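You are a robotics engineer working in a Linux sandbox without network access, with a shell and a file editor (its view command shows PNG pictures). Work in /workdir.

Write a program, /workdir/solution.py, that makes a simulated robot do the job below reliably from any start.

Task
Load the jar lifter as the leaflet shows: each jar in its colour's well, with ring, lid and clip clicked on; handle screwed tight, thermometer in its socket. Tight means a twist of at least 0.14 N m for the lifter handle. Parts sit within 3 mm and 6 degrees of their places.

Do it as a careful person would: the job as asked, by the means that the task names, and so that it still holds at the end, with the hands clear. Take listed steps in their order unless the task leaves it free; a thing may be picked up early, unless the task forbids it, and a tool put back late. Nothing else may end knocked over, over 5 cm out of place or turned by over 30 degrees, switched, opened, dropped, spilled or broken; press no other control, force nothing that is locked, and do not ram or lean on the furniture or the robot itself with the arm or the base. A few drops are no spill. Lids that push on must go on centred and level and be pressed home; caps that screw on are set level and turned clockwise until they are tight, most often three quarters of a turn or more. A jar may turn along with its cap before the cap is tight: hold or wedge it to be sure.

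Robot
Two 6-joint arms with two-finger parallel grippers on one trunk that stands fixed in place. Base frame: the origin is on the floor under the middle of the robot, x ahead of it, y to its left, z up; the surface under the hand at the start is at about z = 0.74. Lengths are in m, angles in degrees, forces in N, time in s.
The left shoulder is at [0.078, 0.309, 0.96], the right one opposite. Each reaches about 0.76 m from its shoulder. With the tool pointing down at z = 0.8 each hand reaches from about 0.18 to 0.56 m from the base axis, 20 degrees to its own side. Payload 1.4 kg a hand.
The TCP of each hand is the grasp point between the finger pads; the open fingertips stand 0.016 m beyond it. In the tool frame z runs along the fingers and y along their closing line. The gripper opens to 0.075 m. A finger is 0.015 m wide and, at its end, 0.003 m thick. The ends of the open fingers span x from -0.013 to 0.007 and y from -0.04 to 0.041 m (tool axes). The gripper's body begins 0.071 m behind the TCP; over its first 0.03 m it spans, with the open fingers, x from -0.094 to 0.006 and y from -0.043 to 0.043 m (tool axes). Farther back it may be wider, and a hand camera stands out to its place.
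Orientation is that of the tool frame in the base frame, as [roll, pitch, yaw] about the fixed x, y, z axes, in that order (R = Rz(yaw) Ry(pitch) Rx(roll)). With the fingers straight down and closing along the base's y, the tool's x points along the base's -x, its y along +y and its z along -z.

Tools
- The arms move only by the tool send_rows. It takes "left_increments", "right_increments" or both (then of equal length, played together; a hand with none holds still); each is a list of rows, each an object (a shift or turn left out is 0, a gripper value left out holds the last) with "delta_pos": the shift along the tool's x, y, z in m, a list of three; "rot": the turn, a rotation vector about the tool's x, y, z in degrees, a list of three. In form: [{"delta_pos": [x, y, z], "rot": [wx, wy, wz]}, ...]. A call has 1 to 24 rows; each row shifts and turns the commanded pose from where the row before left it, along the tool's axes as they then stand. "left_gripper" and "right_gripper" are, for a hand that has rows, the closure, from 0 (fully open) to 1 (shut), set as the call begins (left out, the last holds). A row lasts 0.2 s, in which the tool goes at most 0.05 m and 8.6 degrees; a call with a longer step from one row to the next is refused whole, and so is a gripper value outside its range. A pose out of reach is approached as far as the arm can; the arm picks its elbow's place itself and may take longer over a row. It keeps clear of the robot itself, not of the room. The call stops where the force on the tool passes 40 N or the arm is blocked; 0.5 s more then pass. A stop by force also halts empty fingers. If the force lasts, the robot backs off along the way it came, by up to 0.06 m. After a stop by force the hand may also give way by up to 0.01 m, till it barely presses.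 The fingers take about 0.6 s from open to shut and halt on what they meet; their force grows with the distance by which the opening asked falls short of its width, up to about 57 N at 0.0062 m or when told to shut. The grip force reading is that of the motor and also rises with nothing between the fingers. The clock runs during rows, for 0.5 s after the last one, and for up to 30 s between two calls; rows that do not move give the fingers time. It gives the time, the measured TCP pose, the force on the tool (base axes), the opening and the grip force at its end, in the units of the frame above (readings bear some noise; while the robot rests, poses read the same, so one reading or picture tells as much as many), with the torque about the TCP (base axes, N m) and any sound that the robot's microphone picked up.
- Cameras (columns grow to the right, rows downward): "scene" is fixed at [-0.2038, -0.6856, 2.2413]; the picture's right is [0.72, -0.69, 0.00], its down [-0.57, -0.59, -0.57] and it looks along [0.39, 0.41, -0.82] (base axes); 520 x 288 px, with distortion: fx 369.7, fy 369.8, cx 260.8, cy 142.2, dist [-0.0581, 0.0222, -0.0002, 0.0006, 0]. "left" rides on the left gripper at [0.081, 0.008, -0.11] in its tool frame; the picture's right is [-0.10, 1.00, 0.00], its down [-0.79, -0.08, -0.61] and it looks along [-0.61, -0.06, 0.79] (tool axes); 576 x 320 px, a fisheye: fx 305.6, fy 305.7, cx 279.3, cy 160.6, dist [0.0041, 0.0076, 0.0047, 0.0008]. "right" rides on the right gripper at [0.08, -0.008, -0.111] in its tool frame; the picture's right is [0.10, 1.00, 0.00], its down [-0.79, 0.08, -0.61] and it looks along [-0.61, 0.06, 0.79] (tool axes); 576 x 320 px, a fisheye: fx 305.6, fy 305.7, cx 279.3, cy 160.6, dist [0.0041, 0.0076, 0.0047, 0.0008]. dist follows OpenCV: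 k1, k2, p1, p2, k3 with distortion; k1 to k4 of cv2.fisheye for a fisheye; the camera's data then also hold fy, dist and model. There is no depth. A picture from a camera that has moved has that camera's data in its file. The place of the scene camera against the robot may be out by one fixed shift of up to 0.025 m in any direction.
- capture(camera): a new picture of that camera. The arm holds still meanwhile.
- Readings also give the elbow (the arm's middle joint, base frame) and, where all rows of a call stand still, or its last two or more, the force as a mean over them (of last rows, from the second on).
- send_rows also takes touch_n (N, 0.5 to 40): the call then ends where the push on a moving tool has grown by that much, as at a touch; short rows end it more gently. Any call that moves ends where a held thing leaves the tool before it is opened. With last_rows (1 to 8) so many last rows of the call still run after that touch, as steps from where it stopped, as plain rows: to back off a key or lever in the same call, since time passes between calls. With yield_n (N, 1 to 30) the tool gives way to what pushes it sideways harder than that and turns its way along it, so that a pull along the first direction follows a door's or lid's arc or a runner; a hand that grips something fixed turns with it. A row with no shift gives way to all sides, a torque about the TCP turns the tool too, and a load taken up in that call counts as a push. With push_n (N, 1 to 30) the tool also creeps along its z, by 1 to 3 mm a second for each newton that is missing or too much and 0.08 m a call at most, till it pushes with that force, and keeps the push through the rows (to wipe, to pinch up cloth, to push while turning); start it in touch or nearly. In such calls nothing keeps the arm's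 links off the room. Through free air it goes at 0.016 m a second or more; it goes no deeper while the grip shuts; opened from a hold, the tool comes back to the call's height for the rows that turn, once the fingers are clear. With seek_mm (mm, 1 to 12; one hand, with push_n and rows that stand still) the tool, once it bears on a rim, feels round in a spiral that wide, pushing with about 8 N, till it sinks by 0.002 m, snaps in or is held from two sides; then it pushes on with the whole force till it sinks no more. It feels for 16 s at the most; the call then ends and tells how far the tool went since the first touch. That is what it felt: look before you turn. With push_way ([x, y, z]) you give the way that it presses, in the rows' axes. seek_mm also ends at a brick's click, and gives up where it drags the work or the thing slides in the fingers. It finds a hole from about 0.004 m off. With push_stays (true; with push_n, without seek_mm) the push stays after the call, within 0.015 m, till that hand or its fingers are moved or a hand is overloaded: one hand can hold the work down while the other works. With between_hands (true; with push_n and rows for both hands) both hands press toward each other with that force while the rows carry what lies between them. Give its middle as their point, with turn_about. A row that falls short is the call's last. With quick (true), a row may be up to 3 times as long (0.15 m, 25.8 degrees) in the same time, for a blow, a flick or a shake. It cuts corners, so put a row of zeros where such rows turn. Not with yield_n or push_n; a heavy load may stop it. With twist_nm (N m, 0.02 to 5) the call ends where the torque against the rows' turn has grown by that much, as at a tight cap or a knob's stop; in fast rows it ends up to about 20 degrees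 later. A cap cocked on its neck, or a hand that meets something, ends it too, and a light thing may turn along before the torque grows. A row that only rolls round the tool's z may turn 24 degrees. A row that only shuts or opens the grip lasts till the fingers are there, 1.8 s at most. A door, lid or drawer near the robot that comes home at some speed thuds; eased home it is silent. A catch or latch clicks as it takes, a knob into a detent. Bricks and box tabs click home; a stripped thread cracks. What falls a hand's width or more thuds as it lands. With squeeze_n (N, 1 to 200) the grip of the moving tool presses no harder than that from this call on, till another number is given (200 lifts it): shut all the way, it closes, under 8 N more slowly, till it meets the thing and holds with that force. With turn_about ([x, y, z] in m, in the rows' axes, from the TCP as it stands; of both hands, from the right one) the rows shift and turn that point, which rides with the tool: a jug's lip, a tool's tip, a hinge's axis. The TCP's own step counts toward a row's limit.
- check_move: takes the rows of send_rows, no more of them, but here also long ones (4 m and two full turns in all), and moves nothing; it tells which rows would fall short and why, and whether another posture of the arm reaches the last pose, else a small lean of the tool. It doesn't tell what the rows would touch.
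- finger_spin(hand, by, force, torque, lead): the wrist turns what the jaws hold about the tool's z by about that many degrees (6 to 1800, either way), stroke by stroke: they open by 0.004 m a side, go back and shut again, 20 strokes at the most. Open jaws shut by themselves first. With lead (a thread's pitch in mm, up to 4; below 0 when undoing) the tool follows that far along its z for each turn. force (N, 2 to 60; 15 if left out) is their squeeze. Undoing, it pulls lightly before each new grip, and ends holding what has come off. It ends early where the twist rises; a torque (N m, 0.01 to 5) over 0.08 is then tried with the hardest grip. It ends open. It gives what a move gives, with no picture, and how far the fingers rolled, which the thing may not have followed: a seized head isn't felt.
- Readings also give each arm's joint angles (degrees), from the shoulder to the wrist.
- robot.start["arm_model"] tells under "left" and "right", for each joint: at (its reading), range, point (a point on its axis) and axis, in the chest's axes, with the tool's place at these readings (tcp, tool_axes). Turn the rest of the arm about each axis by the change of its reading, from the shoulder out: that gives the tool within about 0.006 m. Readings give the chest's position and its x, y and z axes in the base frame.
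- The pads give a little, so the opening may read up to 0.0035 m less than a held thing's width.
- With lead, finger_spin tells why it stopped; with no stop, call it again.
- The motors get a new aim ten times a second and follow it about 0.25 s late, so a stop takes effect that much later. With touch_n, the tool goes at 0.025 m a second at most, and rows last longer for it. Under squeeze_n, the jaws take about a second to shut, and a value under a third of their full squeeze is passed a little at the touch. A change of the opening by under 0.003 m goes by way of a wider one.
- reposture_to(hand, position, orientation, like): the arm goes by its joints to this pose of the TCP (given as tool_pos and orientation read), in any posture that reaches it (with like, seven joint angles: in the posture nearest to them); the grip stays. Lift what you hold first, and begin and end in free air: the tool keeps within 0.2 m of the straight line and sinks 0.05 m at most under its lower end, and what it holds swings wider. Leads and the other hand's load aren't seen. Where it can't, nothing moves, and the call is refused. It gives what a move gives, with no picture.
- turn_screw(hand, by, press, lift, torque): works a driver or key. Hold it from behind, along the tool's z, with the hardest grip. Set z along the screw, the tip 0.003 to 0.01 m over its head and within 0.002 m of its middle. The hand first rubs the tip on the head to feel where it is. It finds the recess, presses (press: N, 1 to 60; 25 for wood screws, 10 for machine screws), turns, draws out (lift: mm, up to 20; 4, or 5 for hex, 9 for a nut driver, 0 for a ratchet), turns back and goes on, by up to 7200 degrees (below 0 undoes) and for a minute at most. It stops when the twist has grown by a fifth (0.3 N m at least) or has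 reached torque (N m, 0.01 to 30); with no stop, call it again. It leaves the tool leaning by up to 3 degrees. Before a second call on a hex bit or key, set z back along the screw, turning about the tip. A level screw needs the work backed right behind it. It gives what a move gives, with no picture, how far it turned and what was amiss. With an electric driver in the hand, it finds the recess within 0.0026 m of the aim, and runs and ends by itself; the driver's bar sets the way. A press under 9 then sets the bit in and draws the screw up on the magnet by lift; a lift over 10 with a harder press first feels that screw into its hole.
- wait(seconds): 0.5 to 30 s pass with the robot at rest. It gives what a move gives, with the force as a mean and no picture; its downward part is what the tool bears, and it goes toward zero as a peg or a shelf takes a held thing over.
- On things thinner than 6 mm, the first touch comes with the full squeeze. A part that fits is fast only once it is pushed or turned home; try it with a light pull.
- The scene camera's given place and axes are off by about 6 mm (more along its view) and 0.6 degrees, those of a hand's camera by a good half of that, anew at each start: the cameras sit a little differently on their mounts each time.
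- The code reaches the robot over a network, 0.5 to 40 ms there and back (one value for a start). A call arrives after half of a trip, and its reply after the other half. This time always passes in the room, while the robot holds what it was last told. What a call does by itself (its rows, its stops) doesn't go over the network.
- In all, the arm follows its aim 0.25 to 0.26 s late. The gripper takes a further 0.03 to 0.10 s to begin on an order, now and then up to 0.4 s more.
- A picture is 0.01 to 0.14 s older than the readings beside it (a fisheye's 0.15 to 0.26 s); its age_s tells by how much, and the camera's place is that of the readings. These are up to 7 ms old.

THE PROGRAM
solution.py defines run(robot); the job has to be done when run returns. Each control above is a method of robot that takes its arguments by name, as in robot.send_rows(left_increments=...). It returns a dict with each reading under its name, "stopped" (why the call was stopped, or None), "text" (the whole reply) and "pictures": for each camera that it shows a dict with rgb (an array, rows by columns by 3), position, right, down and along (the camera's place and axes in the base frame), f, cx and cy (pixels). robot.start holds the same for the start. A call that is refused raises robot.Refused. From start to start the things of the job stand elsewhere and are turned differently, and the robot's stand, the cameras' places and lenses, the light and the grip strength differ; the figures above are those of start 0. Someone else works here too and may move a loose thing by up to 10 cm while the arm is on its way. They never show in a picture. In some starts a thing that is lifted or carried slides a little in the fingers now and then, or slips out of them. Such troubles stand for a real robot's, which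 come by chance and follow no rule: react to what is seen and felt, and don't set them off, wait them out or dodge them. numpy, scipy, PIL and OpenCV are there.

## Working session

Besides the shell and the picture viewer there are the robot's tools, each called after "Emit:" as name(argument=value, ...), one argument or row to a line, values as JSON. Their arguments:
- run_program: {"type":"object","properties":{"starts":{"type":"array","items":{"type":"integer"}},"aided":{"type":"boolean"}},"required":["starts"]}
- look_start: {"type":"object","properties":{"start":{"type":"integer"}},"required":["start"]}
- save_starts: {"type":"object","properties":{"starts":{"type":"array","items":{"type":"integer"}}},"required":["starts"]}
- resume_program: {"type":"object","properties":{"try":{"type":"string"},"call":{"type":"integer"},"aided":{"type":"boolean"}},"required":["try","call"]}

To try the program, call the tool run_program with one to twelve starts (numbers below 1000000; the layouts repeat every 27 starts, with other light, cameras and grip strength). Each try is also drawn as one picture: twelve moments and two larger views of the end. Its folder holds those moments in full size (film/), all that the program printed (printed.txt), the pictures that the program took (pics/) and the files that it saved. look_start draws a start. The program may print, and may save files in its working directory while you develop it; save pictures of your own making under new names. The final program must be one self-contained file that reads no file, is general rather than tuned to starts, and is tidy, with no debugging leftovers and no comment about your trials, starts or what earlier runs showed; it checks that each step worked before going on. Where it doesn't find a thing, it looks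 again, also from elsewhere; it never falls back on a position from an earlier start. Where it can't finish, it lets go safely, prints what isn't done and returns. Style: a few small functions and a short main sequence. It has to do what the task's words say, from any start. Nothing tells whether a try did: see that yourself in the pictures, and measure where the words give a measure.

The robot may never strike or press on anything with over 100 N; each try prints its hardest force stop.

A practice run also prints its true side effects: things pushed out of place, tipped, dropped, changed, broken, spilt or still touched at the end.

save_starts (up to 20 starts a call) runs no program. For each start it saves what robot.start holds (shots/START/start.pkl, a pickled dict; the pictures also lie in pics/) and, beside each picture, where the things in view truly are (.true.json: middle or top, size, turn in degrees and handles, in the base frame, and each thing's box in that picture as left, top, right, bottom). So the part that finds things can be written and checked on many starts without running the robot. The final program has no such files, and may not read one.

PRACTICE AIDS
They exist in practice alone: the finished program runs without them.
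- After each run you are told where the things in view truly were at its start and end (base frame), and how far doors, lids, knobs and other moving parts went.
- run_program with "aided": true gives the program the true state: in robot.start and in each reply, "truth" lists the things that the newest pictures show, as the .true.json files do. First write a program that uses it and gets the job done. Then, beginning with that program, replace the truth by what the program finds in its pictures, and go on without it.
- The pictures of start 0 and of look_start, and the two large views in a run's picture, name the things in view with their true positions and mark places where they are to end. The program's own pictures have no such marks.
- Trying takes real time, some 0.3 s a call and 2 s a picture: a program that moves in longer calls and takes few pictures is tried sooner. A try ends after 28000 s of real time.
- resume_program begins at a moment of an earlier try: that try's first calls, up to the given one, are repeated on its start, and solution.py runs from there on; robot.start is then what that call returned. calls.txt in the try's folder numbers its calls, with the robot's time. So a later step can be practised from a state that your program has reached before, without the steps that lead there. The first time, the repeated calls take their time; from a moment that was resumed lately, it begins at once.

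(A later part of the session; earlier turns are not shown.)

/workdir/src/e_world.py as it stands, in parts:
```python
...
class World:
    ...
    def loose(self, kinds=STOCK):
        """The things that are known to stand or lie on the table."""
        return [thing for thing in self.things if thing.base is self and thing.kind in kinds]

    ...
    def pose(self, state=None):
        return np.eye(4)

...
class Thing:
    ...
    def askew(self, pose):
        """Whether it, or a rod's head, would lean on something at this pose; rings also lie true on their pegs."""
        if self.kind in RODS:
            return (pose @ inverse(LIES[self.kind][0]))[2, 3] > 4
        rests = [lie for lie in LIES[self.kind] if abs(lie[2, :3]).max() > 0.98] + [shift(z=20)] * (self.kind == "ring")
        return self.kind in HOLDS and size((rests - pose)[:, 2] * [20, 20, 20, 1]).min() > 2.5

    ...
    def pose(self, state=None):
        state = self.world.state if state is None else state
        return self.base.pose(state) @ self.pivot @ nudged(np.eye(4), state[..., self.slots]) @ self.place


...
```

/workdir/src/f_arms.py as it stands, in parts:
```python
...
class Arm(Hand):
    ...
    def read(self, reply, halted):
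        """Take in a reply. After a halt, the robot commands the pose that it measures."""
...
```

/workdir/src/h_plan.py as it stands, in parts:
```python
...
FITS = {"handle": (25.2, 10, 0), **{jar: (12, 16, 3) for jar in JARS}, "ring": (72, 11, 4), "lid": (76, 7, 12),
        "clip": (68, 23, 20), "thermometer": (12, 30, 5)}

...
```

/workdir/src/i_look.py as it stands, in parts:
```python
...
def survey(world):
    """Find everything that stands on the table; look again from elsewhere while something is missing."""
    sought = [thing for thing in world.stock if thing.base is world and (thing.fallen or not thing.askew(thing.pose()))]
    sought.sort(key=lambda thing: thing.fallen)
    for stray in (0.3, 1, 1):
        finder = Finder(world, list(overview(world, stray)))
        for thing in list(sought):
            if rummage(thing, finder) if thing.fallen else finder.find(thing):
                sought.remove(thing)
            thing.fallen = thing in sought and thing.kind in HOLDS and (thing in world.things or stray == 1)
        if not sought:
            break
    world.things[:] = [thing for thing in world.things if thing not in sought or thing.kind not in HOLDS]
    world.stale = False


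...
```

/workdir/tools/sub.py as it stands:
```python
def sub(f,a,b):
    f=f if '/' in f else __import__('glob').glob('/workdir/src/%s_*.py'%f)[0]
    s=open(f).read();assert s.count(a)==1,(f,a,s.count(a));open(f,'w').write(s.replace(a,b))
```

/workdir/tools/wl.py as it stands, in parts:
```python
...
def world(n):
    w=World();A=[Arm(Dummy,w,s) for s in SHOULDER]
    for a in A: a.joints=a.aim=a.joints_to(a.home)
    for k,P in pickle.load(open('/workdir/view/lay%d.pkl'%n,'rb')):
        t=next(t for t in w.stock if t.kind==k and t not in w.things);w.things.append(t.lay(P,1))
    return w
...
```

```bash
cd /workdir && cat src/j_skills.py src/k_fit.py src/l_job.py
```

```text
# ------------------------------------------------------------------------------------- handling


def approach(arm, thing, tool, opening):
    """Bring a hand to a pose that is given in a thing's frame, looking on the way."""
    arm.other.travel(arm.other.home)
    arm.travel(backed(thing.pose() @ tool), opening)
    watch(arm, thing)
    arm.glide(raised(thing.pose() @ tool, 20 if thing.extent < 55 or opening < 40 else 35))
    watch(arm, thing)
    if arm.room(arm.joints_to(thing.pose() @ tool), opening, [thing]).min() < -4:
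        raise Setback(f"the way to the {thing.kind} isn't free after all")
    arm.glide(thing.pose() @ tool, 4)
    for n in range(3):
        twitched = arm.settle(thing.pose() @ tool, [1.3, 1.3, 0.8, 2, 2, 3], tries=4)
        if n and not twitched:
            break
        arm.look(thing)


def clasp(arm, width, squeeze):
    """Shut the fingers; False if they don't meet something of this width."""
    arm.grip(0, squeeze)
    return abs(arm.opening + 1 - width) < 3.5


def pick(part, grasp, chances=0):
    """Take a part up; chances is how often the arm may try to fit it by this grasp."""
    arm = grasp.arm
    approach(arm, part, grasp.tool, grasp.hold.opening)
    if not clasp(arm, grasp.hold.width, 20 if part.kind == "ring" else 200):
        part.fallen = True
        raise Setback(f"the fingers missed the {part.kind}")
    centring = arm.pose() @ shift(y=-(inverse(arm.pose()) @ part.pose() @ grasp.tool)[1, 3]) @ inverse(arm.pose())
    arm.held, arm.chances = part.put(arm, centring @ part.pose(), [1.5, 0.4, 1.5, 1.5, 3, 1.5], arm.pose()), chances
    arm.glide(shift(z=45) @ arm.pose(), 5)
    watch(arm)


def let_go(arm):
    arm.send([arm.joints])
    arm.grip(min(75, arm.opening + 11))


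def release(arm, pose, spread, eye):
    """Let go of the held part, which should then rest at this pose, and draw back; True if it is seen there."""
    part, arm.held = arm.held.put(arm.world, pose, spread), None
    let_go(arm)
    arm.glide(raised(arm.pose(), 30), 5)
    seen = eye.look(arm.world.lifter, part)[1]
    arm.glide(arm.pose() @ shift(z=-45))
    return eye.look(arm.world.lifter, part)[1] or seen


def put_down(arm, leans=None):
    """Set the held part on the table, as nearly upright as it can, where it is easy to take up again."""
    part = arm.held
    _, pose, drop = best_place(arm, leans)
    arm.other.travel(arm.other.home)
    arm.travel(shift(z=drop + 35) @ pose @ inverse(arm.grasp()))
    watch(arm)
    arm.glide(shift(z=drop) @ pose @ inverse(arm.grasp()), 3, free=False)
    arm.follow([arm.dipped(arm.joints, max(0, (part.pose() - pose)[2, 3] - drop + 2))], free=False)
    release(arm, shift(*spot(part.pose() - pose)[:2]) @ pose, [3, 3, 0.1, 0.1, 0.1, 0.1], arm)
    if part.askew(pose):
        part.fallen = arm.world.stale = True
    else:
        watch(arm, part.lay(part.pose(), 5))


def drag(arm, shove):
    """Move the tool along the table, with no more force than it takes."""
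    start, way, gone, force = arm.pose(), shove / size(shove), 0, 0
    while gone < size(shove) and force < 14:
        arm.follow([arm.joints_to(shift(*way * (gone + 5)) @ start) + arm.windup(force * way, spot(arm.pose()))], free=False)
        before, gone = gone, max(gone, spot(arm.pose() - start) @ way)
        force += gone < before + 2
    return gone * way


def haul(lifter, way, blockers):
    """Clear the lifter's way, or if it is clear, drag the lifter along it by its socket."""
    if blockers:
        return lift_away(blockers[0])
    lifter.shoves += 1
    spins, leans = np.arange(0, 360, 6), np.arange(0, 55, 5)
    grips = shift(*SOCKET, 34) @ turn("z", spins)[:, None] @ turn("y", -leans) @ DOWN @ shift(3, 0, -7)
    start, end = lifter.pose() @ grips, shift(*way) @ lifter.pose() @ grips
    costs = {arm: efforts(arm, start, 33, (leans / 50) ** 2, []) + efforts(arm, end, 33, 0, [t for t in lifter.world.things if t.rides_on(lifter)])
             for arm in lifter.world.arms}
    cost, arm, grip = cheapest((cost.min(), arm, grips.reshape(-1, 4, 4)[cost.argmin()]) for arm, cost in costs.items())
    if cost == NEVER:
        return
    approach(arm, lifter, grip, 33)
    if not clasp(arm, 18, 200):
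        raise Setback("the fingers missed the lifter")
    lifter.lay(shift(*drag(arm, way)) @ lifter.pose(), 10)
    let_go(arm)
    arm.glide(raised(arm.pose(), 40), 5)
    lifter.world.stale = True


def rake(thing):
    """Push a thing nearer; where the fingers fall short, send for the thermometer to reach it with."""
    world, thing.shoves = thing.world, thing.shoves + 1
    cost, tool, shove, arm = cheapest(best_shove(arm, thing) for arm in world.arms if not arm.other.held)
    short = remoteness(thing, shove) > 700 and not arm.held and thing.kind not in ("thermometer", "block")
    world.errand, arm.chances = behind(thing) if short else None, 0
    if short:
        return
    if cost > remoteness(thing, shove) + 40:
        raise Setback(f"the {thing.kind} can't be drawn nearer")
    approach(arm, thing, inverse(thing.pose()) @ tool, 0)
    drag(arm, shove)
    arm.glide(shift(*-4 * shove / size(shove)) @ arm.pose(), 2, free=False)
    withdraw(arm)
    world.stale = True


def lift_away(part):
    grasp = best_grasp(part, part.pose())
    return pick(part, grasp) if grasp.cost < NEVER else uncover(part)


def uncover(part):
    """Make room for a grasp: move the thing that is most in its way, or else draw the part nearer."""
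    others = [thing for thing in part.world.loose(HOLDS) if thing is not part]
    if part.kind in RODS or part.shoves > 1:
        others += [block for block in part.world.loose(["block"]) if not block.shoves]
    grasp = best_grasp(part, part.pose(), skip=others)
    hand = moved(part.pose() @ grasp.tool, probes(grasp.hold.opening))
    others.sort(key=lambda thing: thing.gap(moved(inverse(thing.pose()), hand)).min())
    for other in burdens(part) + others[:3] * (grasp.cost < NEVER).item():
        if other.kind not in HOLDS:
            return rake(other)
        grasp = best_grasp(other, other.pose())
        if grasp.cost < NEVER:
            return pick(other, grasp)
    rake(part)


def take_up(world, seat):
    """Take up a part for a seat: by a grasp that can fit it if there is a good one, or else to set it down better."""
    parts = world.loose([seat.kind])
    parts = [part for part in parts if size(spot(part.pose() - seat.pose())) < 40] or parts
    if not parts:
        raise Setback(f"no {seat.kind} is to be seen")
    leans = leans_at(parts[0], seat.pose())
    least = min(costs.min() for costs in leans.values())
    if least == NEVER:
        raise Setback(f"the seat for the {seat.kind} is out of reach")
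    for prior, limit, chances in ((leans, least + 1.5 + seat.detours, 2), (None, NEVER, 0)):
        grasps = [(best_grasp(part, part.pose(), prior), part) for part in parts if not burdens(part)]
        for grasp, part in sorted(grasps, key=lambda pair: pair[0].cost):
            if grasp.cost < limit:
                seat.detours += not chances
                return pick(part, grasp, chances)
    uncover(min(parts, key=remoteness))


def withdraw(arm):
    """Take a hand clear of the work; it keeps a part that it still holds."""
    if arm.held:
        part, arm.held = arm.held, None
        arm.send([arm.joints] * 8)
        if arm.opening > 1.5:
            arm.held = part
        else:
            over_lifter = size(middle(part) - middle(arm.world.lifter)) < 100
            part.lay(part.pose() if over_lifter else shift(*middle(part)) @ LIES[part.kind][0], 5).fallen = True
    elif arm.opening > 1.5:
        let_go(arm)
    arm.glide(shift(z=35) @ arm.pose(), 4, free=False)
    if not arm.held:
        arm.travel(arm.home)


# -------------------------------------------------------------------------------------- fitting

TIGHT = 0.2  # N m as read; this leaves room for the joints' friction


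def aim(arm, seat, look):
    """Bring the held part to where a dip of the shoulder takes it onto its seat."""
    for _ in range(3):
        look()
        if seat.height(arm.held) < seat.entry + 1:
            arm.glide(shift(z=seat.entry + 6 - seat.height(arm.held)) @ arm.pose(), 2)
            look()
        hover = arm.frames_at(arm.dipped(arm.joints_to(seat.tool(arm, seat.entry)), -4))[6]
        aside, spin = 1.5 if seat.kind in RODS else 0.7, 3 if seat.kind == "clip" else 15
        if not arm.settle(hover, [aside, aside, 2.5, 1.8, 1.8, spin], arm.grasp(), 4):
            return


def rub(arm, seat, force, radius):
    """Slide the held part round in a spiral, so lightly that it drops into its seat in passing."""
    radii = np.linspace(1, 5 if seat.kind in RODS else radius, 44)
    spiral = shift(*spot(turn("z", 42 * np.arange(44)) @ shift(radii)).T)
    path = arm.joints_to(spiral @ seat.tool(arm, min(seat.height(arm.held), seat.entry)))
    arm.follow(path + arm.windup([0, 0, -force], spot(arm.held.pose())), free=False)


def catch_thread(arm, seat, look):
    """Turn the handle on its stud; True if it then withstands a light pull."""
    start = seat.spin
    for turned in (20, 40, 60):
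        seat.spin = start @ turn("z", -turned)
        arm.glide(seat.tool(arm, 2), 4, free=False)
    arm.glide(seat.tool(arm, seat.entry + 4), 1.5, free=False)
    seat.spin = start
    look()
    return seat.height(arm.held) < seat.entry - 1.5


def press_home(arm, seat, look):
    """Lower the held part and press on it, no further than to a click; True if it is down."""
    arm.glide(seat.tool(arm, -3), 1.5, free=False)
    for force in np.linspace(0, seat.push, 2 + seat.push // 6)[1:]:
        if "snap" not in arm.heard:
            arm.press(force, spot(arm.held.pose()))
    leeway = 8.5 if seat.kind in ("ring", "clip") else min(6, seat.entry / 2)
    return seat.miss(arm.held) < (9 if seat.kind == "clip" else 5) and abs(seat.height(arm.held)) < leeway


def click_on(arm, seat, look):
    """Press a clip down and rub it about till it clicks. It may yet click as it is eased off, and then lifts its jar."""
    press_home(arm, seat, look)
    if "snap" not in arm.heard:
        rub(arm, seat, 4, 4)
    if "snap" not in arm.heard:
        arm.glide(seat.tool(arm, 7), 1.5, free=False)
    return "snap" in arm.heard and press_home(arm, seat, look)


def feel_in(arm, seat, things, eye):
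    """Dip and rub the held part on its seat; True once it is in."""
    part, arm.heard = arm.held, ""
    finish = {"handle": catch_thread, "clip": click_on}.get(part.kind, press_home)

    def look():
        for hand in dict.fromkeys([arm, eye]):
            hand.look(*things)

    def entered():
        if eye is not arm:
            part.jolt(0.4)
            eye.look(*things)
        return seat.height(part) < seat.entry - 2.5 and seat.miss(part) < 5

    for force, radius in [(1, 3), (0.6, 5), (1.4, 4), (0.8, 3), (0.3, 5)][:3 if eye is arm else 5]:
        aim(arm, seat, look)
        if seat.miss(part) < 5:
            arm.follow(arm.dipped(arm.joints, np.linspace(2, seat.height(part) - seat.entry + 7, 6)), free=False)
            if (entered() or rub(arm, seat, force, radius) or entered()) and finish(arm, seat, look):
                return True
            arm.glide(shift(z=seat.entry + 6 - seat.height(part)) @ arm.pose(), 2)
    return False


def inspect(arm, seat, part):
    """Look at a part from two sides; True if it sits in its place."""
    part.put(part.base, seat.pose(), [2, 2, 3, 4, 4, 0.01])
    things = [*dict.fromkeys([arm.world.lifter, seat.base, part])]
    return observe(arm, spot(seat.pose() @ shift(z=seat.entry)), things) and seat.holds(part)


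def insert(arm, seat):
    """Put the held part in its seat. The other hand watches a rod's foot, a seat that the part hides, or a second try."""
    part, arm.chances = arm.held, arm.chances - 1
    things = [*dict.fromkeys([arm.world.lifter, seat.base, part])]
    cost, pose, _ = spun(arm, seat.pose(), 10 * (part.kind == "handle"))
    if cost == NEVER:
        raise Setback(f"the {part.kind} can't be fitted as it is held")
    seat.spin = inverse(seat.pose()) @ pose
    arm.other.travel(arm.other.home)
    arm.travel(seat.tool(arm, seat.entry + 25))
    eye = arm if watch(arm, *things[:-1]) and part.kind not in RODS and arm.chances else arm.other
    arm.glide(seat.tool(arm, seat.entry + 7), 4)
    if eye is not arm and not observe(eye, spot(seat.pose() @ shift(z=seat.entry)), things):
        raise Setback(f"the {part.kind} isn't seen over its seat")
    if not feel_in(arm, seat, things, eye):
        part.jolt(3)
        raise Setback(f"the {part.kind} won't go into its seat")
    proud = 4.5 * (part.kind == "handle")
    seat.part = part if part.kind in ("handle", "clip") else None
    seen = release(arm, seat.pose() @ shift(z=proud), [1.5, 1.5, 2.5, 4, 4, 0.01], eye)
    if not (seat.part or seen and seat.holds(part) or inspect(eye, seat, part)):
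        raise Setback(f"the {part.kind} doesn't sit right")
    seat.take(part, proud)


def stroke(arm, seat, tool, span, squeeze):
    """Turn the handle clockwise, with a grip that slips before the lifter turns; tells the twist at the end."""
    handle, twists = seat.part, []
    arm.glide(seat.pose() @ tool, 10)
    watch(arm, seat.base, handle)
    arm.settle(handle.pose() @ tool, [1, 1, 2, 2, 2, 5], tries=3)
    if not clasp(arm, holds("handle")[0].width, squeeze):
        seat.part = None
        handle.put(arm.world, handle.pose(), 1)
        raise Setback("the fingers missed the handle")
    for turned in (span - 54, span - 36, span - 18, span):
        arm.glide(handle.pose() @ turn("z", -turned) @ tool, free=False)
        twists.append(arm.reply[arm.side + "_torque"][2])
    let_go(arm)
    seat.take(handle, max(0, seat.height(handle) - span / 400))
    return np.mean(twists)


def tighten(world, seat):
    """Screw the handle down, in the longest strokes that an arm makes with ease; grip harder while it slips."""
    hold, options, squeeze = holds("handle")[0], [], 20
    seat.take(seat.part, np.clip(seat.height(seat.part), 0, 4.5))
    for arm in world.arms:
        costs = efforts(arm, seat.pose() @ hold.tools, hold.opening, hold.fitting, [seat.part])
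        for steps in (21, 18, 15, 12):
            cost = swept(costs, steps)
            options.append((cost.min() + 20 / steps, arm, hold.tools.reshape(-1, 4, 4)[cost.argmin()], 6 * steps))
    cost, arm, tool, span = cheapest(options)
    if cost == NEVER:
        raise Setback("the handle is out of reach")
    arm.other.travel(arm.other.home)
    arm.travel(raised(seat.pose() @ tool, 40), hold.opening)
    watch(arm, world.lifter, seat.part)
    for _ in range(2700 // span):
        twist = stroke(arm, seat, tool, span, squeeze)
        squeeze += 2 * (twist > TIGHT / 2)
        if twist > TIGHT:
            break
    arm.glide(raised(arm.pose(), 40), 5)
    if twist <= TIGHT or not inspect(arm, seat, seat.part):
        raise Setback("the handle doesn't get tight")


# -------------------------------------------------------------------------------------- the job


def advance(world, seat):
    """Take the next step toward filling a seat."""
    arm = next((arm for arm in world.arms if arm.held), None)
    way, blockers = best_haul(world.lifter)
    for part in world.loose([seat.kind]):
        if part.kind == "handle" and part.pose()[2, 2] > 0.9:  # only its stud keeps a handle upright
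            seat.part = part
    if world.stale and not arm:
        survey(world)
    elif seat.part:
        if seat.kind == "handle":
            tighten(world, seat)
        seat.take(seat.part)
        seat.done = True
    elif arm and arm.chances and world.errand:
        rake(seat.base)
    elif arm and arm.chances:
        insert(arm, seat)
    elif arm:
        put_down(arm, leans_at(arm.held, seat.pose()) if arm.held.kind == seat.kind else None)
    elif way.any() and world.lifter.shoves < 4:
        haul(world.lifter, way, blockers)
    else:
        take_up(world, seat)


def fill(world, seat):
    """Work on a seat until it is done, starting afresh after each setback; False if it can't be done."""
    setbacks, shaken = 0, False
    for _ in range(60):
        try:
            for arm in world.arms if shaken else ():
                withdraw(arm)
            shaken = False
            advance(world, world.errand or seat)
        except Setback as setback:
            print("Setback:", setback)
            setbacks, shaken, world.stale, world.errand = setbacks + 1, True, True, None
        if seat.done or setbacks > 8:
            break
    return seat.done


def get_bearings(world):
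    """Calibrate the arms and find the things, beginning anew if the lifter is moved meanwhile."""
    prior = world.state, world.cov, list(world.things)
    for _ in range(5):
        try:
            calibrate(world)
            survey(world)
            return True
        except Setback as setback:
            print("Setback:", setback)
            world.state, world.cov, world.things[:] = prior
    return False


def clear_away(world):
    """Set down what is still held, and take both hands away."""
    for arm in world.arms * 2:
        try:
            if arm.held:
                put_down(arm)
            withdraw(arm)
        except Setback as setback:
            print("Setback:", setback)


def run(robot):
    world = World()
    for side in SHOULDER:
        Arm(robot, world, side)
    going = get_bearings(world)
    seats = seats_in_order(world)
    try:
        for seat in seats:
            going = going and fill(world, seat)
    finally:
        clear_away(world)
        undone = [f"{seat.kind} on the {seat.base.kind}" for seat in seats if not seat.done]
        print("Not done: " + ", ".join(undone) if undone else "The lifter is loaded.")
```

```bash
cd /workdir; cat exp/dev.py; cat exp/common.py; cat exp/none.py; cat exp/inj.py
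```

```text
# ---- dev tail
import pickle, sys, traceback, copyreg, time, gzip
np.set_printoptions(precision=1,suppress=True,linewidth=200,floatmode='fixed',legacy='1.25')
FRUITS={k:v[0] for k,v in JARS.items()}
KIND={'jar lifter':'lifter','bottled plum jar':'plum jar','bottled apricot jar':'apricot jar','bottled gooseberry jar':'gooseberry jar','rubber ring':'ring','bottling lid':'lid','spring clip':'clip','lifter handle':'handle','bottling thermometer':'thermometer','ring board':'board','drilled block':'block'}
def true_pose(t):
    c=np.array(t['centre'])*1000-[0,0,TABLE];k=KIND[t['name']]
    return shift(*c)@turn('z',t['yaw'])@turn('x',t['tilt'] if k in('handle','thermometer') and t['tilt']>60 else 0)@shift(z=-t['size'][2]*500)
def objects(w): return [w]+w.arms+[a.body for a in w.arms]+[a.fingers for a in w.arms]+w.things[:1]+w.stock
def freeze(w):
    O=objects(w);ids={id(o):i for i,o in enumerate(O)}
    A=[{k:(ids.get(id(v)) if k=='held' else v) for k,v in vars(a).items() if k not in('robot','world','body','fingers','reply')} for a in w.arms]
    T=[{k:(ids.get(id(v),0) if k=='base' else v) for k,v in vars(t).items() if k not in('world','solids','skin')} for t in O[3:]]
    return dict(stale=w.stale,state=w.state,cov=w.cov,arms=A,all=T,known=[ids[id(t)] for t in w.things],rng=w.random.bit_generator.state)
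def unfreeze(d,robot):
    w=World();A=[Arm(robot,w,s) for s in SHOULDER];O=objects(w)
    for a,v in zip(A,d['arms']): vars(a).update(v);a.held=O[v['held']] if v['held'] else None;a.body.solids=gripper(round(a.opening))
    for t,v in zip(O[3:],d['all']): vars(t).update(v);t.base=O[v['base']]
    w.state,w.cov,w.things=d['state'],d['cov'],[O[i] for i in d['known']];w.random.bit_generator.state=d['rng'];w.stale=d.get('stale',False);return w
def nm(a):
    if isinstance(a,Thing): return a.kind+('%d'%(a.world.stock.index(a)%3) if a.kind in('ring','lid','clip') else '')
    if isinstance(a,Hand): return a.side[0].upper()
    if isinstance(a,Picture): return 'pic'+nm(a.hand)
    if isinstance(a,Grasp): return '<%s w%d lean%.0f c%.1f>'%(nm(a.arm),a.hold.width,angle(-a.tool[2,0],-a.tool[2,2]),a.cost)
    if isinstance(a,Seat): return '['+a.kind+'/'+a.base.kind[:4]+']'
    if isinstance(a,np.ndarray): return str(spot(a).round().astype(int)) if a.shape==(4,4) else str(a) if a.size<9 else '..'
    if isinstance(a,(list,tuple)): return '('+' '.join(map(nm,a))+')' if len(a)<6 else '..'
    return '%.2f'%a if isinstance(a,float) else str(a) if isinstance(a,(int,str,bool,np.bool_,type(None))) else ''
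def traced(f):
    def g(*a,**k):
        say('>',f.__name__,*map(nm,a))
        try: r=f(*a,**k)
        except Setback as e:
            if not hasattr(e,'told'): e.told=1;say('SETBACK',f.__name__,e)
            raise
        if r is not None: say('<',f.__name__,nm(r))
        return r
    return g
def instrument():
    G=globals()
    for n in 'rummage haul calibrate survey pick put_down observe insert inspect tighten rake uncover recover release fill clear_away review'.split():
        if n in G: G[n]=traced(G[n])
    winit=World.__init__
    def winit2(s): winit(s);SPY.w=s
    World.__init__=winit2
    def after(name,f):
        g=G[name]
        def h(*a,**k):
            n=len(SPY.log);r=g(*a,**k);f(r,SPY.log[n:],*a);return r
        G[name]=h
    off=lambda seat,p:step_between(seat.pose(),p.pose())
    F=lambda a,r:np.array(r.get(a.side+'_mean force',r[a.side+'_force']))
    after('aim',lambda r,L,a,seat,*_:say('AIM',off(seat,a.held),'calls',len(L)))
    after('rub',lambda r,L,a,seat,f,_:say('RUB',f,off(seat,a.held)))
    for n in('press_home','catch_thread'): after(n,lambda r,L,a,seat,*_:say('HOME',r,off(seat,a.held),'Fz',np.array([F(a,l[2])[2] for l in L]),a.heard))
    after('insert',lambda r,L,a,seat:say('SEATED',nm(seat),off(seat,seat.part)))
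    after('stroke',lambda r,L,a,s,_,span,sq:say('STROKE',span,sq,[round(100*l[2][a.side+'_torque'][2]) for l in L if l[2][a.side+'_opening']<.034],terr(s.part),terr(s.base).split('at')[-1]))
    after('inspect',lambda r,L,a,seat,p:say('INSPECT',r,off(seat,p)))
    after('approach',lambda r,L,a,t,tool,o:say('AT',step_between(t.pose()@tool,a.pose()),'q',a.joints.round().astype(int),'cant%.0f'%np.degrees(np.arcsin(abs(a.pose()[2,1]))),'droop',a.droop))
    after('clasp',lambda r,L,a,w,sq:None if r else say('CLASP',w,a.opening))
    after('best_shove',lambda r,L,a,t:say('SHOVE',nm(a),'r%.0f'%remoteness(t),'c%.0f'%r[0],r[2][:2],'tilt%.0f'%np.degrees(np.arccos(-r[1][2,2]))))
    find,sight0,init=Finder.find,sight,Match.__init__;last=[0]
    def init2(s,*a): init(s,*a);last.append(s)
    acc=Match.accept
    def acc2(s): acc(s);s.taken=1
    Match.accept=acc2
    merits=[0];check=Finder.check;Finder.check=lambda s,t:merits.append(check(s,t)) or merits[-1]
    def find2(s,t,*a): del merits[1:];r=find(s,t,*a);del last[:];say('FIND' if t.fallen else 'find',nm(t),r,'%.2f'%max(merits),terr(t,SPY.all[-200:]) if r else '');return r
    def sight2(p,t):
        b=t.pose();del last[:];r=sight0(p,t);j=len(last)>1 and hasattr(last[1],'taken');m=last[j]
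        if m.seen>.1: say('JOLT m%.2f'%last[0].merit if j else ' see',nm(p.hand),nm(t),r,'m%.2f c%.2f s%.2f z%.1f'%(m.merit,m.colour,m.seen,size(m.z)),step_between(b,t.pose())[:5],terr(t))
        return r
    pinit=Picture.__init__
    def pinit2(s,data,hand):
        pickle.dump(dict(freeze(hand.world),cam=hand.side,pic=data,truth=SPY.truth),gzip.open('snap%04d.pkl'%SPY.n,'wb',1));pinit(s,data,hand)
    Picture.__init__=pinit2
    Finder.find,G['sight'],Match.__init__=find2,sight2,init2
CAP=1900
class Spy:
    def __init__(s,robot):
        global SPY;SPY=s;s.r=robot;s.start=robot.start;s.Refused=robot.Refused;s.n=0;s.truth=robot.start.get('truth',[]);s.all=list(s.truth);s.w=None;s.t=0;s.log=[]
    def __getattr__(s,name):
        def call(**kw):
            if s.n>=CAP: raise RuntimeError('cap')
            r=getattr(s.r,name)(**kw);s.n+=1;s.t=r.get('time',s.t)
            if name=='capture':
                s.truth=r.get('truth') or [];s.all+=s.truth
            else:
                s.log.append((s.n,kw,{k:v for k,v in r.items() if k not in('pictures','truth')}))
                odd=[l for l in r['text'].split('\n') if 'out of reach' in l or not l.startswith(('left','right','chest','time','stops so','stopped'))]
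                if odd or r['stopped']: say('  !!',(r['stopped'] or '')[:90],odd)
            return r
        return call
def say(*a): print('[%d]'%SPY.n,' '.join(' '.join('%.2f'%x if isinstance(x,float) else str(x) for x in a).split(' ')).replace('True','T').replace('False','F').replace('   ',' ').replace('  ',' ').replace('  ',' ').replace('[ ','['),file=open('log.txt','a'))
def terr(th,truth=None):
    T=[t for t in (truth or SPY.truth) if KIND.get(t['name'])==th.kind]
    if not T: return nm(th.pose())
    c=spot(th.pose()@shift(z=T[0]['size'][2]*500));t=min(T,key=lambda t:size(np.array(t['centre'])*1000-[0,0,TABLE]-c));p=np.array(t['centre'])*1000-[0,0,TABLE]
    return 'err%s at%s t%s/%.1f y%.0f'%(c-p,p.round().astype(int),t['tilt'],np.degrees(np.arccos(min(1,th.pose()[2,2]))),t['yaw'])
def from_truth(w,spread=2.):
    TT=[]
    for t in SPY.all[::-1]:
        if t['name'] in KIND and not any(o['name']==t['name'] and np.allclose(o['centre'],t['centre'],atol=0.02) for o in TT): TT.append(t)
    for t in TT:
        k=KIND[t['name']];rod=k in('handle','thermometer');P=true_pose(t)
        if any(o.kind==k and size(spot(o.pose())-spot(P))<20 for o in w.things): continue
        w.things.append(Thing(w,k).put(w,P,[.3,.3,.05,.02,.02,.4] if k=='lifter' else [spread,spread,1,1,1,1] if rod else [spread,spread,.1,.05,.05,1.5 if k in('clip','block','board') else .01],P@shift(z=100*rod)))
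main=run
def run(robot):
    instrument()
    try: main(Spy(robot))
    except Exception as e: say('cap' if str(e)=='cap' else traceback.format_exc()[-700:]);print(repr(e))
    pickle.dump(SPY.log,open('log.pkl','wb'));say('cpu',time.process_time())
def resumed(robot,run,n):
    d=pickle.load(gzip.open('/workdir/runs/%s/snap%04d.pkl'%(run,n)));robot.start=robot.wait(seconds=.5);w=unfreeze(d,robot);SPY.w=w;return w
def tz(kind):
    t=[t for t in SPY.truth if KIND.get(t['name'])==kind];return t and (round(1000*t[0]['foot_top_z'][0]-740),[round(1000*x) for x in t[0]['centre'][:2]],t[0]['tilt'],t[0]['yaw'])

# dev only: lets a carried part go now and then, to practise the recovery
def inject(p):
    trav=Arm.travel;R=[]
    def travel(a,goal,opening=None):
        if not R: R.append(np.random.default_rng(int(a.robot.start['pictures']['left']['rgb'].sum())))
        if a.held and R[0].random()<p and len(R)<4:
            path=a.route(goal,a.opening)
            if path is not None and len(path)>5:
                R.append(0);m=max(2,int(len(path)*R[0].uniform(.3,.9)));a.follow(path[1:m]);say('DROP',nm(a.held),a.held.pose()[:3,3])
                a.follow(path[m-1:],opening=min(75,a.opening+6));a.grip(0);return
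        trav(a,goal,opening)
    Arm.travel=travel
inject(.09)
```

```bash
cd /workdir && ls tools runs | tail -90 | tr '\n' ' '; cat tools/sub.py tools/mk2.sh tools/sm.py tools/lg.sh; diff -r bak/src_030 src | grep -n -i 'clip\|FITS' | head -20
```

```text
029_start22 029_start24 029_start25 029_start26 029_start3 029_start8 030_start100 030_start101 030_start104 030_start86 030_start88 030_start92 030_start94 030_start95 030_start96 030_start97 030_start98 030_start99  tools: aims.py core.py crops.py d1.py d3.py dims.py dims2.py drops.py f1.py f2.py f3.py f4.py feas.py fing.py fing2.py fing3.py fing4.py g1.py g2.py g3.py h1.py kin.py kin2.py lay.py lg.sh lif.py mem.py mk2.sh mock.py mock2.py mont.py mv.py par.sh peck.py pf.py pics.py pl.py plot2.py plotlay.py r1.py r2.py raw.py s1.py see.py slide.py slips.py sm.py sub.py t1.py t10.py t11.py t12.py t13.py t14.py t2.py t3.py t4.py t5.py t6.py t7.py t8.py t9.py tr.py u1.py u2.py u3.py u4.py u5.py vis.py wl.py def sub(f,a,b):
    f=f if '/' in f else __import__('glob').glob('/workdir/src/%s_*.py'%f)[0]
    s=open(f).read();assert s.count(a)==1,(f,a,s.count(a));open(f,'w').write(s.replace(a,b))
#!/bin/bash
# mock on layouts, print condensed logs
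cd /workdir; printf '%s\n' "$@" | xargs -P2 -I{} sh -c "timeout ${T:-280} python3 tools/mock2.py {} > /tmp/mockout{} 2>&1"
for n in "$@"; do echo "== $(tail -1 /tmp/mockout$n)"; grep -E "${G:-direct|pick|SETBACK|Error|cpu|observe}" /tmp/mock$n/log.txt | cut -c1-${C:-110} | head -${H:-14}; done
# sm.py RUN... : one line per seat: calls, picks, aims, setbacks
import sys,re,glob
for run in [r for a in sys.argv[1:] for r in sorted(glob.glob('/workdir/runs/%s*'%a) if '_' not in a else ['/workdir/runs/'+a],key=lambda s:int(s.split('start')[1]))]:
    out=[];cur=None
    for l in open(run+'/log.txt'):
        m=re.match(r'\[(\d+)\] (.*)',l)
        if not m: continue
        n,t=int(m[1]),m[2]
        if t.startswith('> fill'): cur=dict(k=t.split('[')[1][:3],n=n,a=0,p=0,s=0,x='');out.append(cur)
        if not cur: continue
        cur['e']=n;cur['a']+=t.startswith('AIM');cur['p']+=t.startswith('> pick');cur['s']+=t.startswith('STROKE');cur['x']+='r'*t.startswith('RUB')+'K'*t.startswith('> rake')
        if t.startswith('SETBACK'): cur['x']+='!%d'%n if cur['x'].count('!')<3 else '!'
    print(run.split('/')[-1],' '.join('%s:%d%s%s%s%s'%(c['k'],c['e']-c['n'],'p%d'%c['p'] if c['p']!=1 else '','a%d'%c['a'] if c['a']!=1 else '','s%d'%c['s'] if c['s'] else '',c['x']) for c in out),'=',n)
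#!/bin/bash
# lg.sh RUN from to [exclude-regex]
awk -F'[][]' -v a=${2:-0} -v b=${3:-99999} '{if($2~/^[0-9]+$/)n=$2+0; if(n>=a&&n<=b)print}' /workdir/runs/$1/log.txt | grep -Ev "${4:-^\[[0-9]*\] *(see|find)}" | cut -c1-${C:-140}
7:<     "clip": lies(26, (0, 26), (90, 9), (180, 11.7)),
9:>     "clip": lies(26, (0, 26), (90, 9), (122, 12.5), (180, 11.7)),
126:<     """Lower the held part and press on it; True if it is down, and if a clip has clicked."""
130:<     if seat.kind == "clip":
134:>     leeway = 8.5 if seat.kind in ("ring", "clip") else min(6, seat.entry / 2)
135:>     return seat.miss(arm.held) < (9 if seat.kind == "clip" else 5) and abs(seat.height(arm.held)) < leeway
139:>     """Press a clip down and rub it about till it clicks. It may yet click as it is eased off, and then lifts its jar."""
149:>     finish = {"handle": catch_thread, "clip": click_on}.get(part.kind, press_home)
```

```bash
cd /workdir && for r in runs/030_* runs/028_*; do awk '/> fill/{c=($0~/\[clip/)} c&&/HOME/{print FILENAME, $0}' $r/log.txt; done | sed 's/runs\///; s/\/log.txt//' | cut -c1-150 | head -70
```

```text
030_start100 [1060] HOME T [-1.1 -0.9 -1.5 1.1 -0.5 179.4] Fz [0.9 4.1] snap
030_start100 [1176] HOME T [-0.6 -0.2 -3.0 -0.1 0.7 0.2] Fz [1.2 3.6] snap
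030_start100 [1228] HOME T [-3.7 -0.2 -1.5 -1.1 0.3 -179.6] Fz [2.3 4.6] snap
030_start101 [1203] HOME T [0.9 1.6 -2.7 -0.4 0.3 -179.7] Fz [2.3 5.4] snap
030_start101 [1245] HOME T [0.2 -0.3 -2.3 0.1 0.2 -0.0] Fz [0.7 5.1] snap
030_start101 [1301] HOME T [0.9 1.8 -1.1 0.6 -0.1 -0.2] Fz [4.3] snap
030_start104 [1065] HOME T [-1.3 0.2 -2.4 0.2 0.2 -0.4] Fz [0.9 5.8] snap
030_start104 [1146] HOME T [-2.5 0.2 -1.8 0.4 0.3 -0.2] Fz [1.5 6.8] snap
030_start86 [1273] HOME T [0.6 1.5 -1.4 0.5 -0.1 -0.5] Fz [1.2] snap
030_start86 [1321] HOME T [1.5 2.9 -1.1 0.7 -0.1 -0.1] Fz [2.4] snap
030_start86 [1404] HOME T [-0.1 -1.0 -3.6 -1.4 0.9 -179.9] Fz [7.1 4.6 9.6 13.0] snap
030_start88 [804] HOME F [0.4 0.8 -7.4 -1.4 0.5 -179.9] Fz [0.3 5.6 10.5 15.5 22.0] 
030_start88 [823] HOME T [-4.9 1.0 -2.3 1.7 0.3 179.9] Fz [-0.0 2.7] snap
030_start88 [904] HOME T [-1.7 -2.5 -1.5 -0.1 0.2 0.0] Fz [0.9 3.4] snap
030_start92 [976] HOME T [-2.0 -0.5 -2.7 -0.9 0.7 -179.6] Fz [1.8 6.3] snap
030_start92 [1059] HOME T [0.7 -0.3 -2.3 0.1 0.2 -0.4] Fz [1.6 4.4] snap
030_start92 [1131] HOME T [0.4 -1.1 -1.5 -0.2 -0.3 179.9] Fz [2.3 5.2] snap
030_start94 [994] HOME T [-2.9 3.2 -2.9 -0.1 0.2 -179.7] Fz [0.6 6.9] snap
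030_start94 [1044] HOME T [0.4 2.1 -1.3 -0.3 -0.6 179.6] Fz [5.7] snap
030_start94 [1096] HOME T [-0.5 0.4 -0.2 0.0 -0.1 -0.4] Fz [0.6] snap
030_start96 [1076] HOME T [0.3 0.7 -2.2 -0.5 -0.1 -179.9] Fz [1.5 6.2] snap
030_start96 [1118] HOME T [-0.4 1.0 -0.8 -0.1 -0.0 179.9] Fz [-0.4] snap
030_start96 [1174] HOME T [-0.7 0.6 -0.4 -0.5 0.0 -179.9] Fz [2.7] snap
030_start98 [1028] HOME T [1.2 0.0 -1.6 -0.8 0.7 179.9] Fz [1.0 6.4] snap
030_start98 [1083] HOME T [1.0 0.8 -1.7 -0.8 0.5 179.7] Fz [2.0 5.8] snap
030_start99 [1044] HOME T [-1.6 0.6 -2.1 -0.0 -0.2 179.7] Fz [0.6 6.1] snap
030_start99 [1091] HOME T [-1.3 -0.4 -1.0 0.2 0.0 179.5] Fz [1.9 6.2] snap
030_start99 [1162] HOME F [-5.1 4.2 -6.5 -2.7 1.5 -179.5] Fz [0.8 5.5 11.1 15.7 20.3] 
030_start99 [1187] HOME T [15.0 -7.9 14.7 4.6 -2.1 -179.8] Fz [4.6] snap
028_start54 [1192] HOME T [-0.0 2.3 -0.4 0.5 -0.1 -0.1] Fz [1.0] snap
028_start54 [1232] HOME T [-3.8 1.8 -6.3 0.4 1.1 -0.1] Fz [0.9 5.1 11.4 16.3 21.9] snap
028_start54 [1289] HOME T [-3.8 0.5 -2.5 0.9 0.7 -0.3] Fz [7.6 5.0 5.5] snap
028_start58 [878] HOME T [-1.3 -2.2 -1.4 -0.5 -1.0 -180.0] Fz [1.2] snap
028_start58 [920] HOME T [-1.3 -3.1 -1.4 -1.0 -1.2 -179.8] Fz [0.8] snap
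028_start58 [971] HOME T [-1.7 0.4 -1.9 0.4 -0.3 179.7] Fz [3.7] snap
028_start60 [1039] HOME T [2.5 1.1 -0.3 -0.4 0.4 179.6] Fz [0.5] snap
028_start60 [1093] HOME T [-2.5 0.6 -2.2 0.8 -0.2 179.5] Fz [1.0 6.5] snap
028_start62 [915] HOME T [-0.6 0.5 -1.1 -0.2 0.2 179.9] Fz [2.2] snap
028_start62 [970] HOME T [-1.9 0.6 -1.9 -0.1 -0.3 -179.9] Fz [1.4 6.2] snap
028_start62 [1032] HOME T [-0.8 0.0 -0.8 -0.9 -0.7 179.9] Fz [1.5] snap
028_start63 [914] HOME T [-0.5 0.1 -2.8 0.7 -0.2 180.0] Fz [1.2 6.0] snap
028_start63 [962] HOME T [-0.5 1.1 -1.7 -0.5 1.0 -179.8] Fz [1.4] snap
028_start63 [1014] HOME T [-0.7 1.0 -2.7 -1.0 0.1 -179.5] Fz [1.1 4.7] snap
028_start66 [1012] HOME T [-0.9 -1.8 0.5 -0.1 0.8 179.7] Fz [2.5] snap
028_start66 [1056] HOME T [0.7 1.7 -1.3 0.3 0.1 -0.1] Fz [1.0] snap
028_start66 [1113] HOME T [-2.0 -0.8 -2.6 -0.2 -0.6 179.9] Fz [1.4 3.6] snap
028_start76 [895] HOME T [-0.5 0.0 -0.8 0.5 -0.0 -0.3] Fz [1.9] snap
028_start76 [940] HOME T [-2.3 -2.4 -1.8 0.8 0.4 180.0] Fz [0.7 4.5] snap
028_start76 [1006] HOME T [0.1 -0.7 -2.4 -0.1 -0.3 -179.9] Fz [2.2 5.5] snap
```

```bash
cd /workdir && python3 - <<'E'
exec(open('/workdir/tools/sub.py').read())
sub('h','"clip": (68, 23, 20)','"clip": (68, 23, 12)')
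sub('i','''    sought = [thing for thing in world.stock if thing.base is world and (thing.fallen or not thing.askew(thing.pose()))]
    sought.sort(key=lambda thing: thing.fallen)
''','''    leaning = [thing for thing in world.loose() if thing.askew(thing.pose()) and not thing.fallen]  # known from close by
    sought = sorted((t for t in world.stock if t.base is world and t not in leaning), key=lambda thing: thing.fallen)
''')
E
grep -n "fallen" src/*.py; ./mk exp/none.py; cat tools/mock2.py; G='SETBACK|Error|cpu|haul|rake|File' H=8 tools/mk2.sh 3 24
```

```text
src/e_world.py:62:        self.berth, self.shoves, self.fallen = {"hand": 30, "shelf": 32}.get(kind, 0), 0, False
src/g_find.py:58:        """A thing's known pose, then guesses: for its usual lie, or for any lie and height if it may have fallen."""
src/g_find.py:61:        if thing.fallen:
src/g_find.py:89:            merit -= 0.2 * (thing.fallen and n > 0 and pose[0, 3] > 730)  # at the table's back stand printed things
src/g_find.py:93:            if most > 0.58 + 0.15 / (1 + n) and not thing.fallen:
src/i_look.py:25:    """Find a thing that may have fallen: roughly at first, then from close by."""
src/i_look.py:34:    thing.fallen = True
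src/i_look.py:40:    leaning = [thing for thing in world.loose() if thing.askew(thing.pose()) and not thing.fallen]  # known from close by
src/i_look.py:41:    sought = sorted((t for t in world.stock if t.base is world and t not in leaning), key=lambda thing: thing.fallen)
src/i_look.py:45:            if rummage(thing, finder) if thing.fallen else finder.find(thing):
src/i_look.py:47:            thing.fallen = thing in sought and thing.kind in HOLDS and (thing in world.things or stray == 1)
src/i_look.py:92:            seen[thing] = not thing.fallen and Finder(world, [picture], surroundings(thing, 260)).find(thing)
src/i_look.py:94:                thing.fallen = thing.kind in HOLDS
src/j_skills.py:34:        part.fallen = True
src/j_skills.py:68:        part.fallen = arm.world.stale = True
src/j_skills.py:172:            part.lay(part.pose() if over_lifter else shift(*middle(part)) @ LIES[part.kind][0], 5).fallen = True
# logic test: layout known, vision always agrees, fingers stop on the part. mock2.py N
import os,sys;sys.path.insert(0,'/workdir/tools')
from mock import *
def build(n,d):
    m=Mock(n);os.system('rm -rf '+d);os.makedirs(d);os.chdir(d);g={};exec(compile(open(os.environ.get('SOL','/workdir/solution.py')).read(),os.environ.get('SOL','/workdir/solution.py'),'exec'),g)
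    lay=pickle.load(open('/workdir/view/lay%d.pkl'%n,'rb'))
    def survey(w):
        w.stale=False
        if w.lifter in w.things: return
        for k,P in lay:
            t=next(t for t in w.stock if t.kind==k and t not in w.things);w.things.append(t.lay(P,1))
    g.update(calibrate=lambda w:None,survey=survey,sight=lambda p,t:True,freeze=lambda w:{})
    ins=g['instrument']
    def instrument():
        ins();g['sight']=lambda p,t:True;ct=g['catch_thread'];g['catch_thread']=lambda *a:ct(*a) or True;g['Seat'].holds=lambda s,p:True;g['Arm'].look=lambda s,*t:[True]*len(t);g['watch']=lambda *a:True;rk=g['rake'];ch=g['cheapest'];L=[];g['cheapest']=lambda o:L.append(ch(o)) or L[-1];g['rake']=lambda t:(rk(t),t.lay(g['shift'](*L[-1][2]*.9)@t.pose(),1))
    g['instrument']=instrument;rows=m.send_rows;m.width={}
    def send_rows(**kw):
        r=rows(**kw);w=g['SPY'].w;r['heard']='snap';r['left_torque']=r['right_torque']=[0,0,.3]
        for a in w.arms:
            if kw.get(a.side+'_gripper')==1:
                y=np.arange(-37,37,.5)
                for z in (3,8,12,15):
                    p=g['moved'](a.pose(),np.c_[0*y-2,y,0*y+z]);r[a.side+'_opening']=max(r[a.side+'_opening'],*[(t.gap(g['moved'](np.linalg.inv(t.pose()),p))<0).sum()/2000 for t in w.things if t.kind in g['STOCK']])
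        return r
    m.send_rows=send_rows;return m,g
if __name__=='__main__':
    m,g=build(int(sys.argv[1]),'/tmp/mock'+sys.argv[1]);g['run'](m);print('mock',sys.argv[1],m.n,m.r['time'])
== mock 3 537 1284.7999999999959
[0] > haul lifter [-215.3 42.2 0.0] (apricot jar lid0)
[16] > haul lifter [-215.3 42.2 0.0] (lid0)
[33] > haul lifter [-215.3 42.2 0.0] ()
[537] cpu 44.84
== mock 24 422 1072.0999999999992
[0] > haul lifter [-118.0 17.9 0.0] ()
[422] cpu 48.00
```

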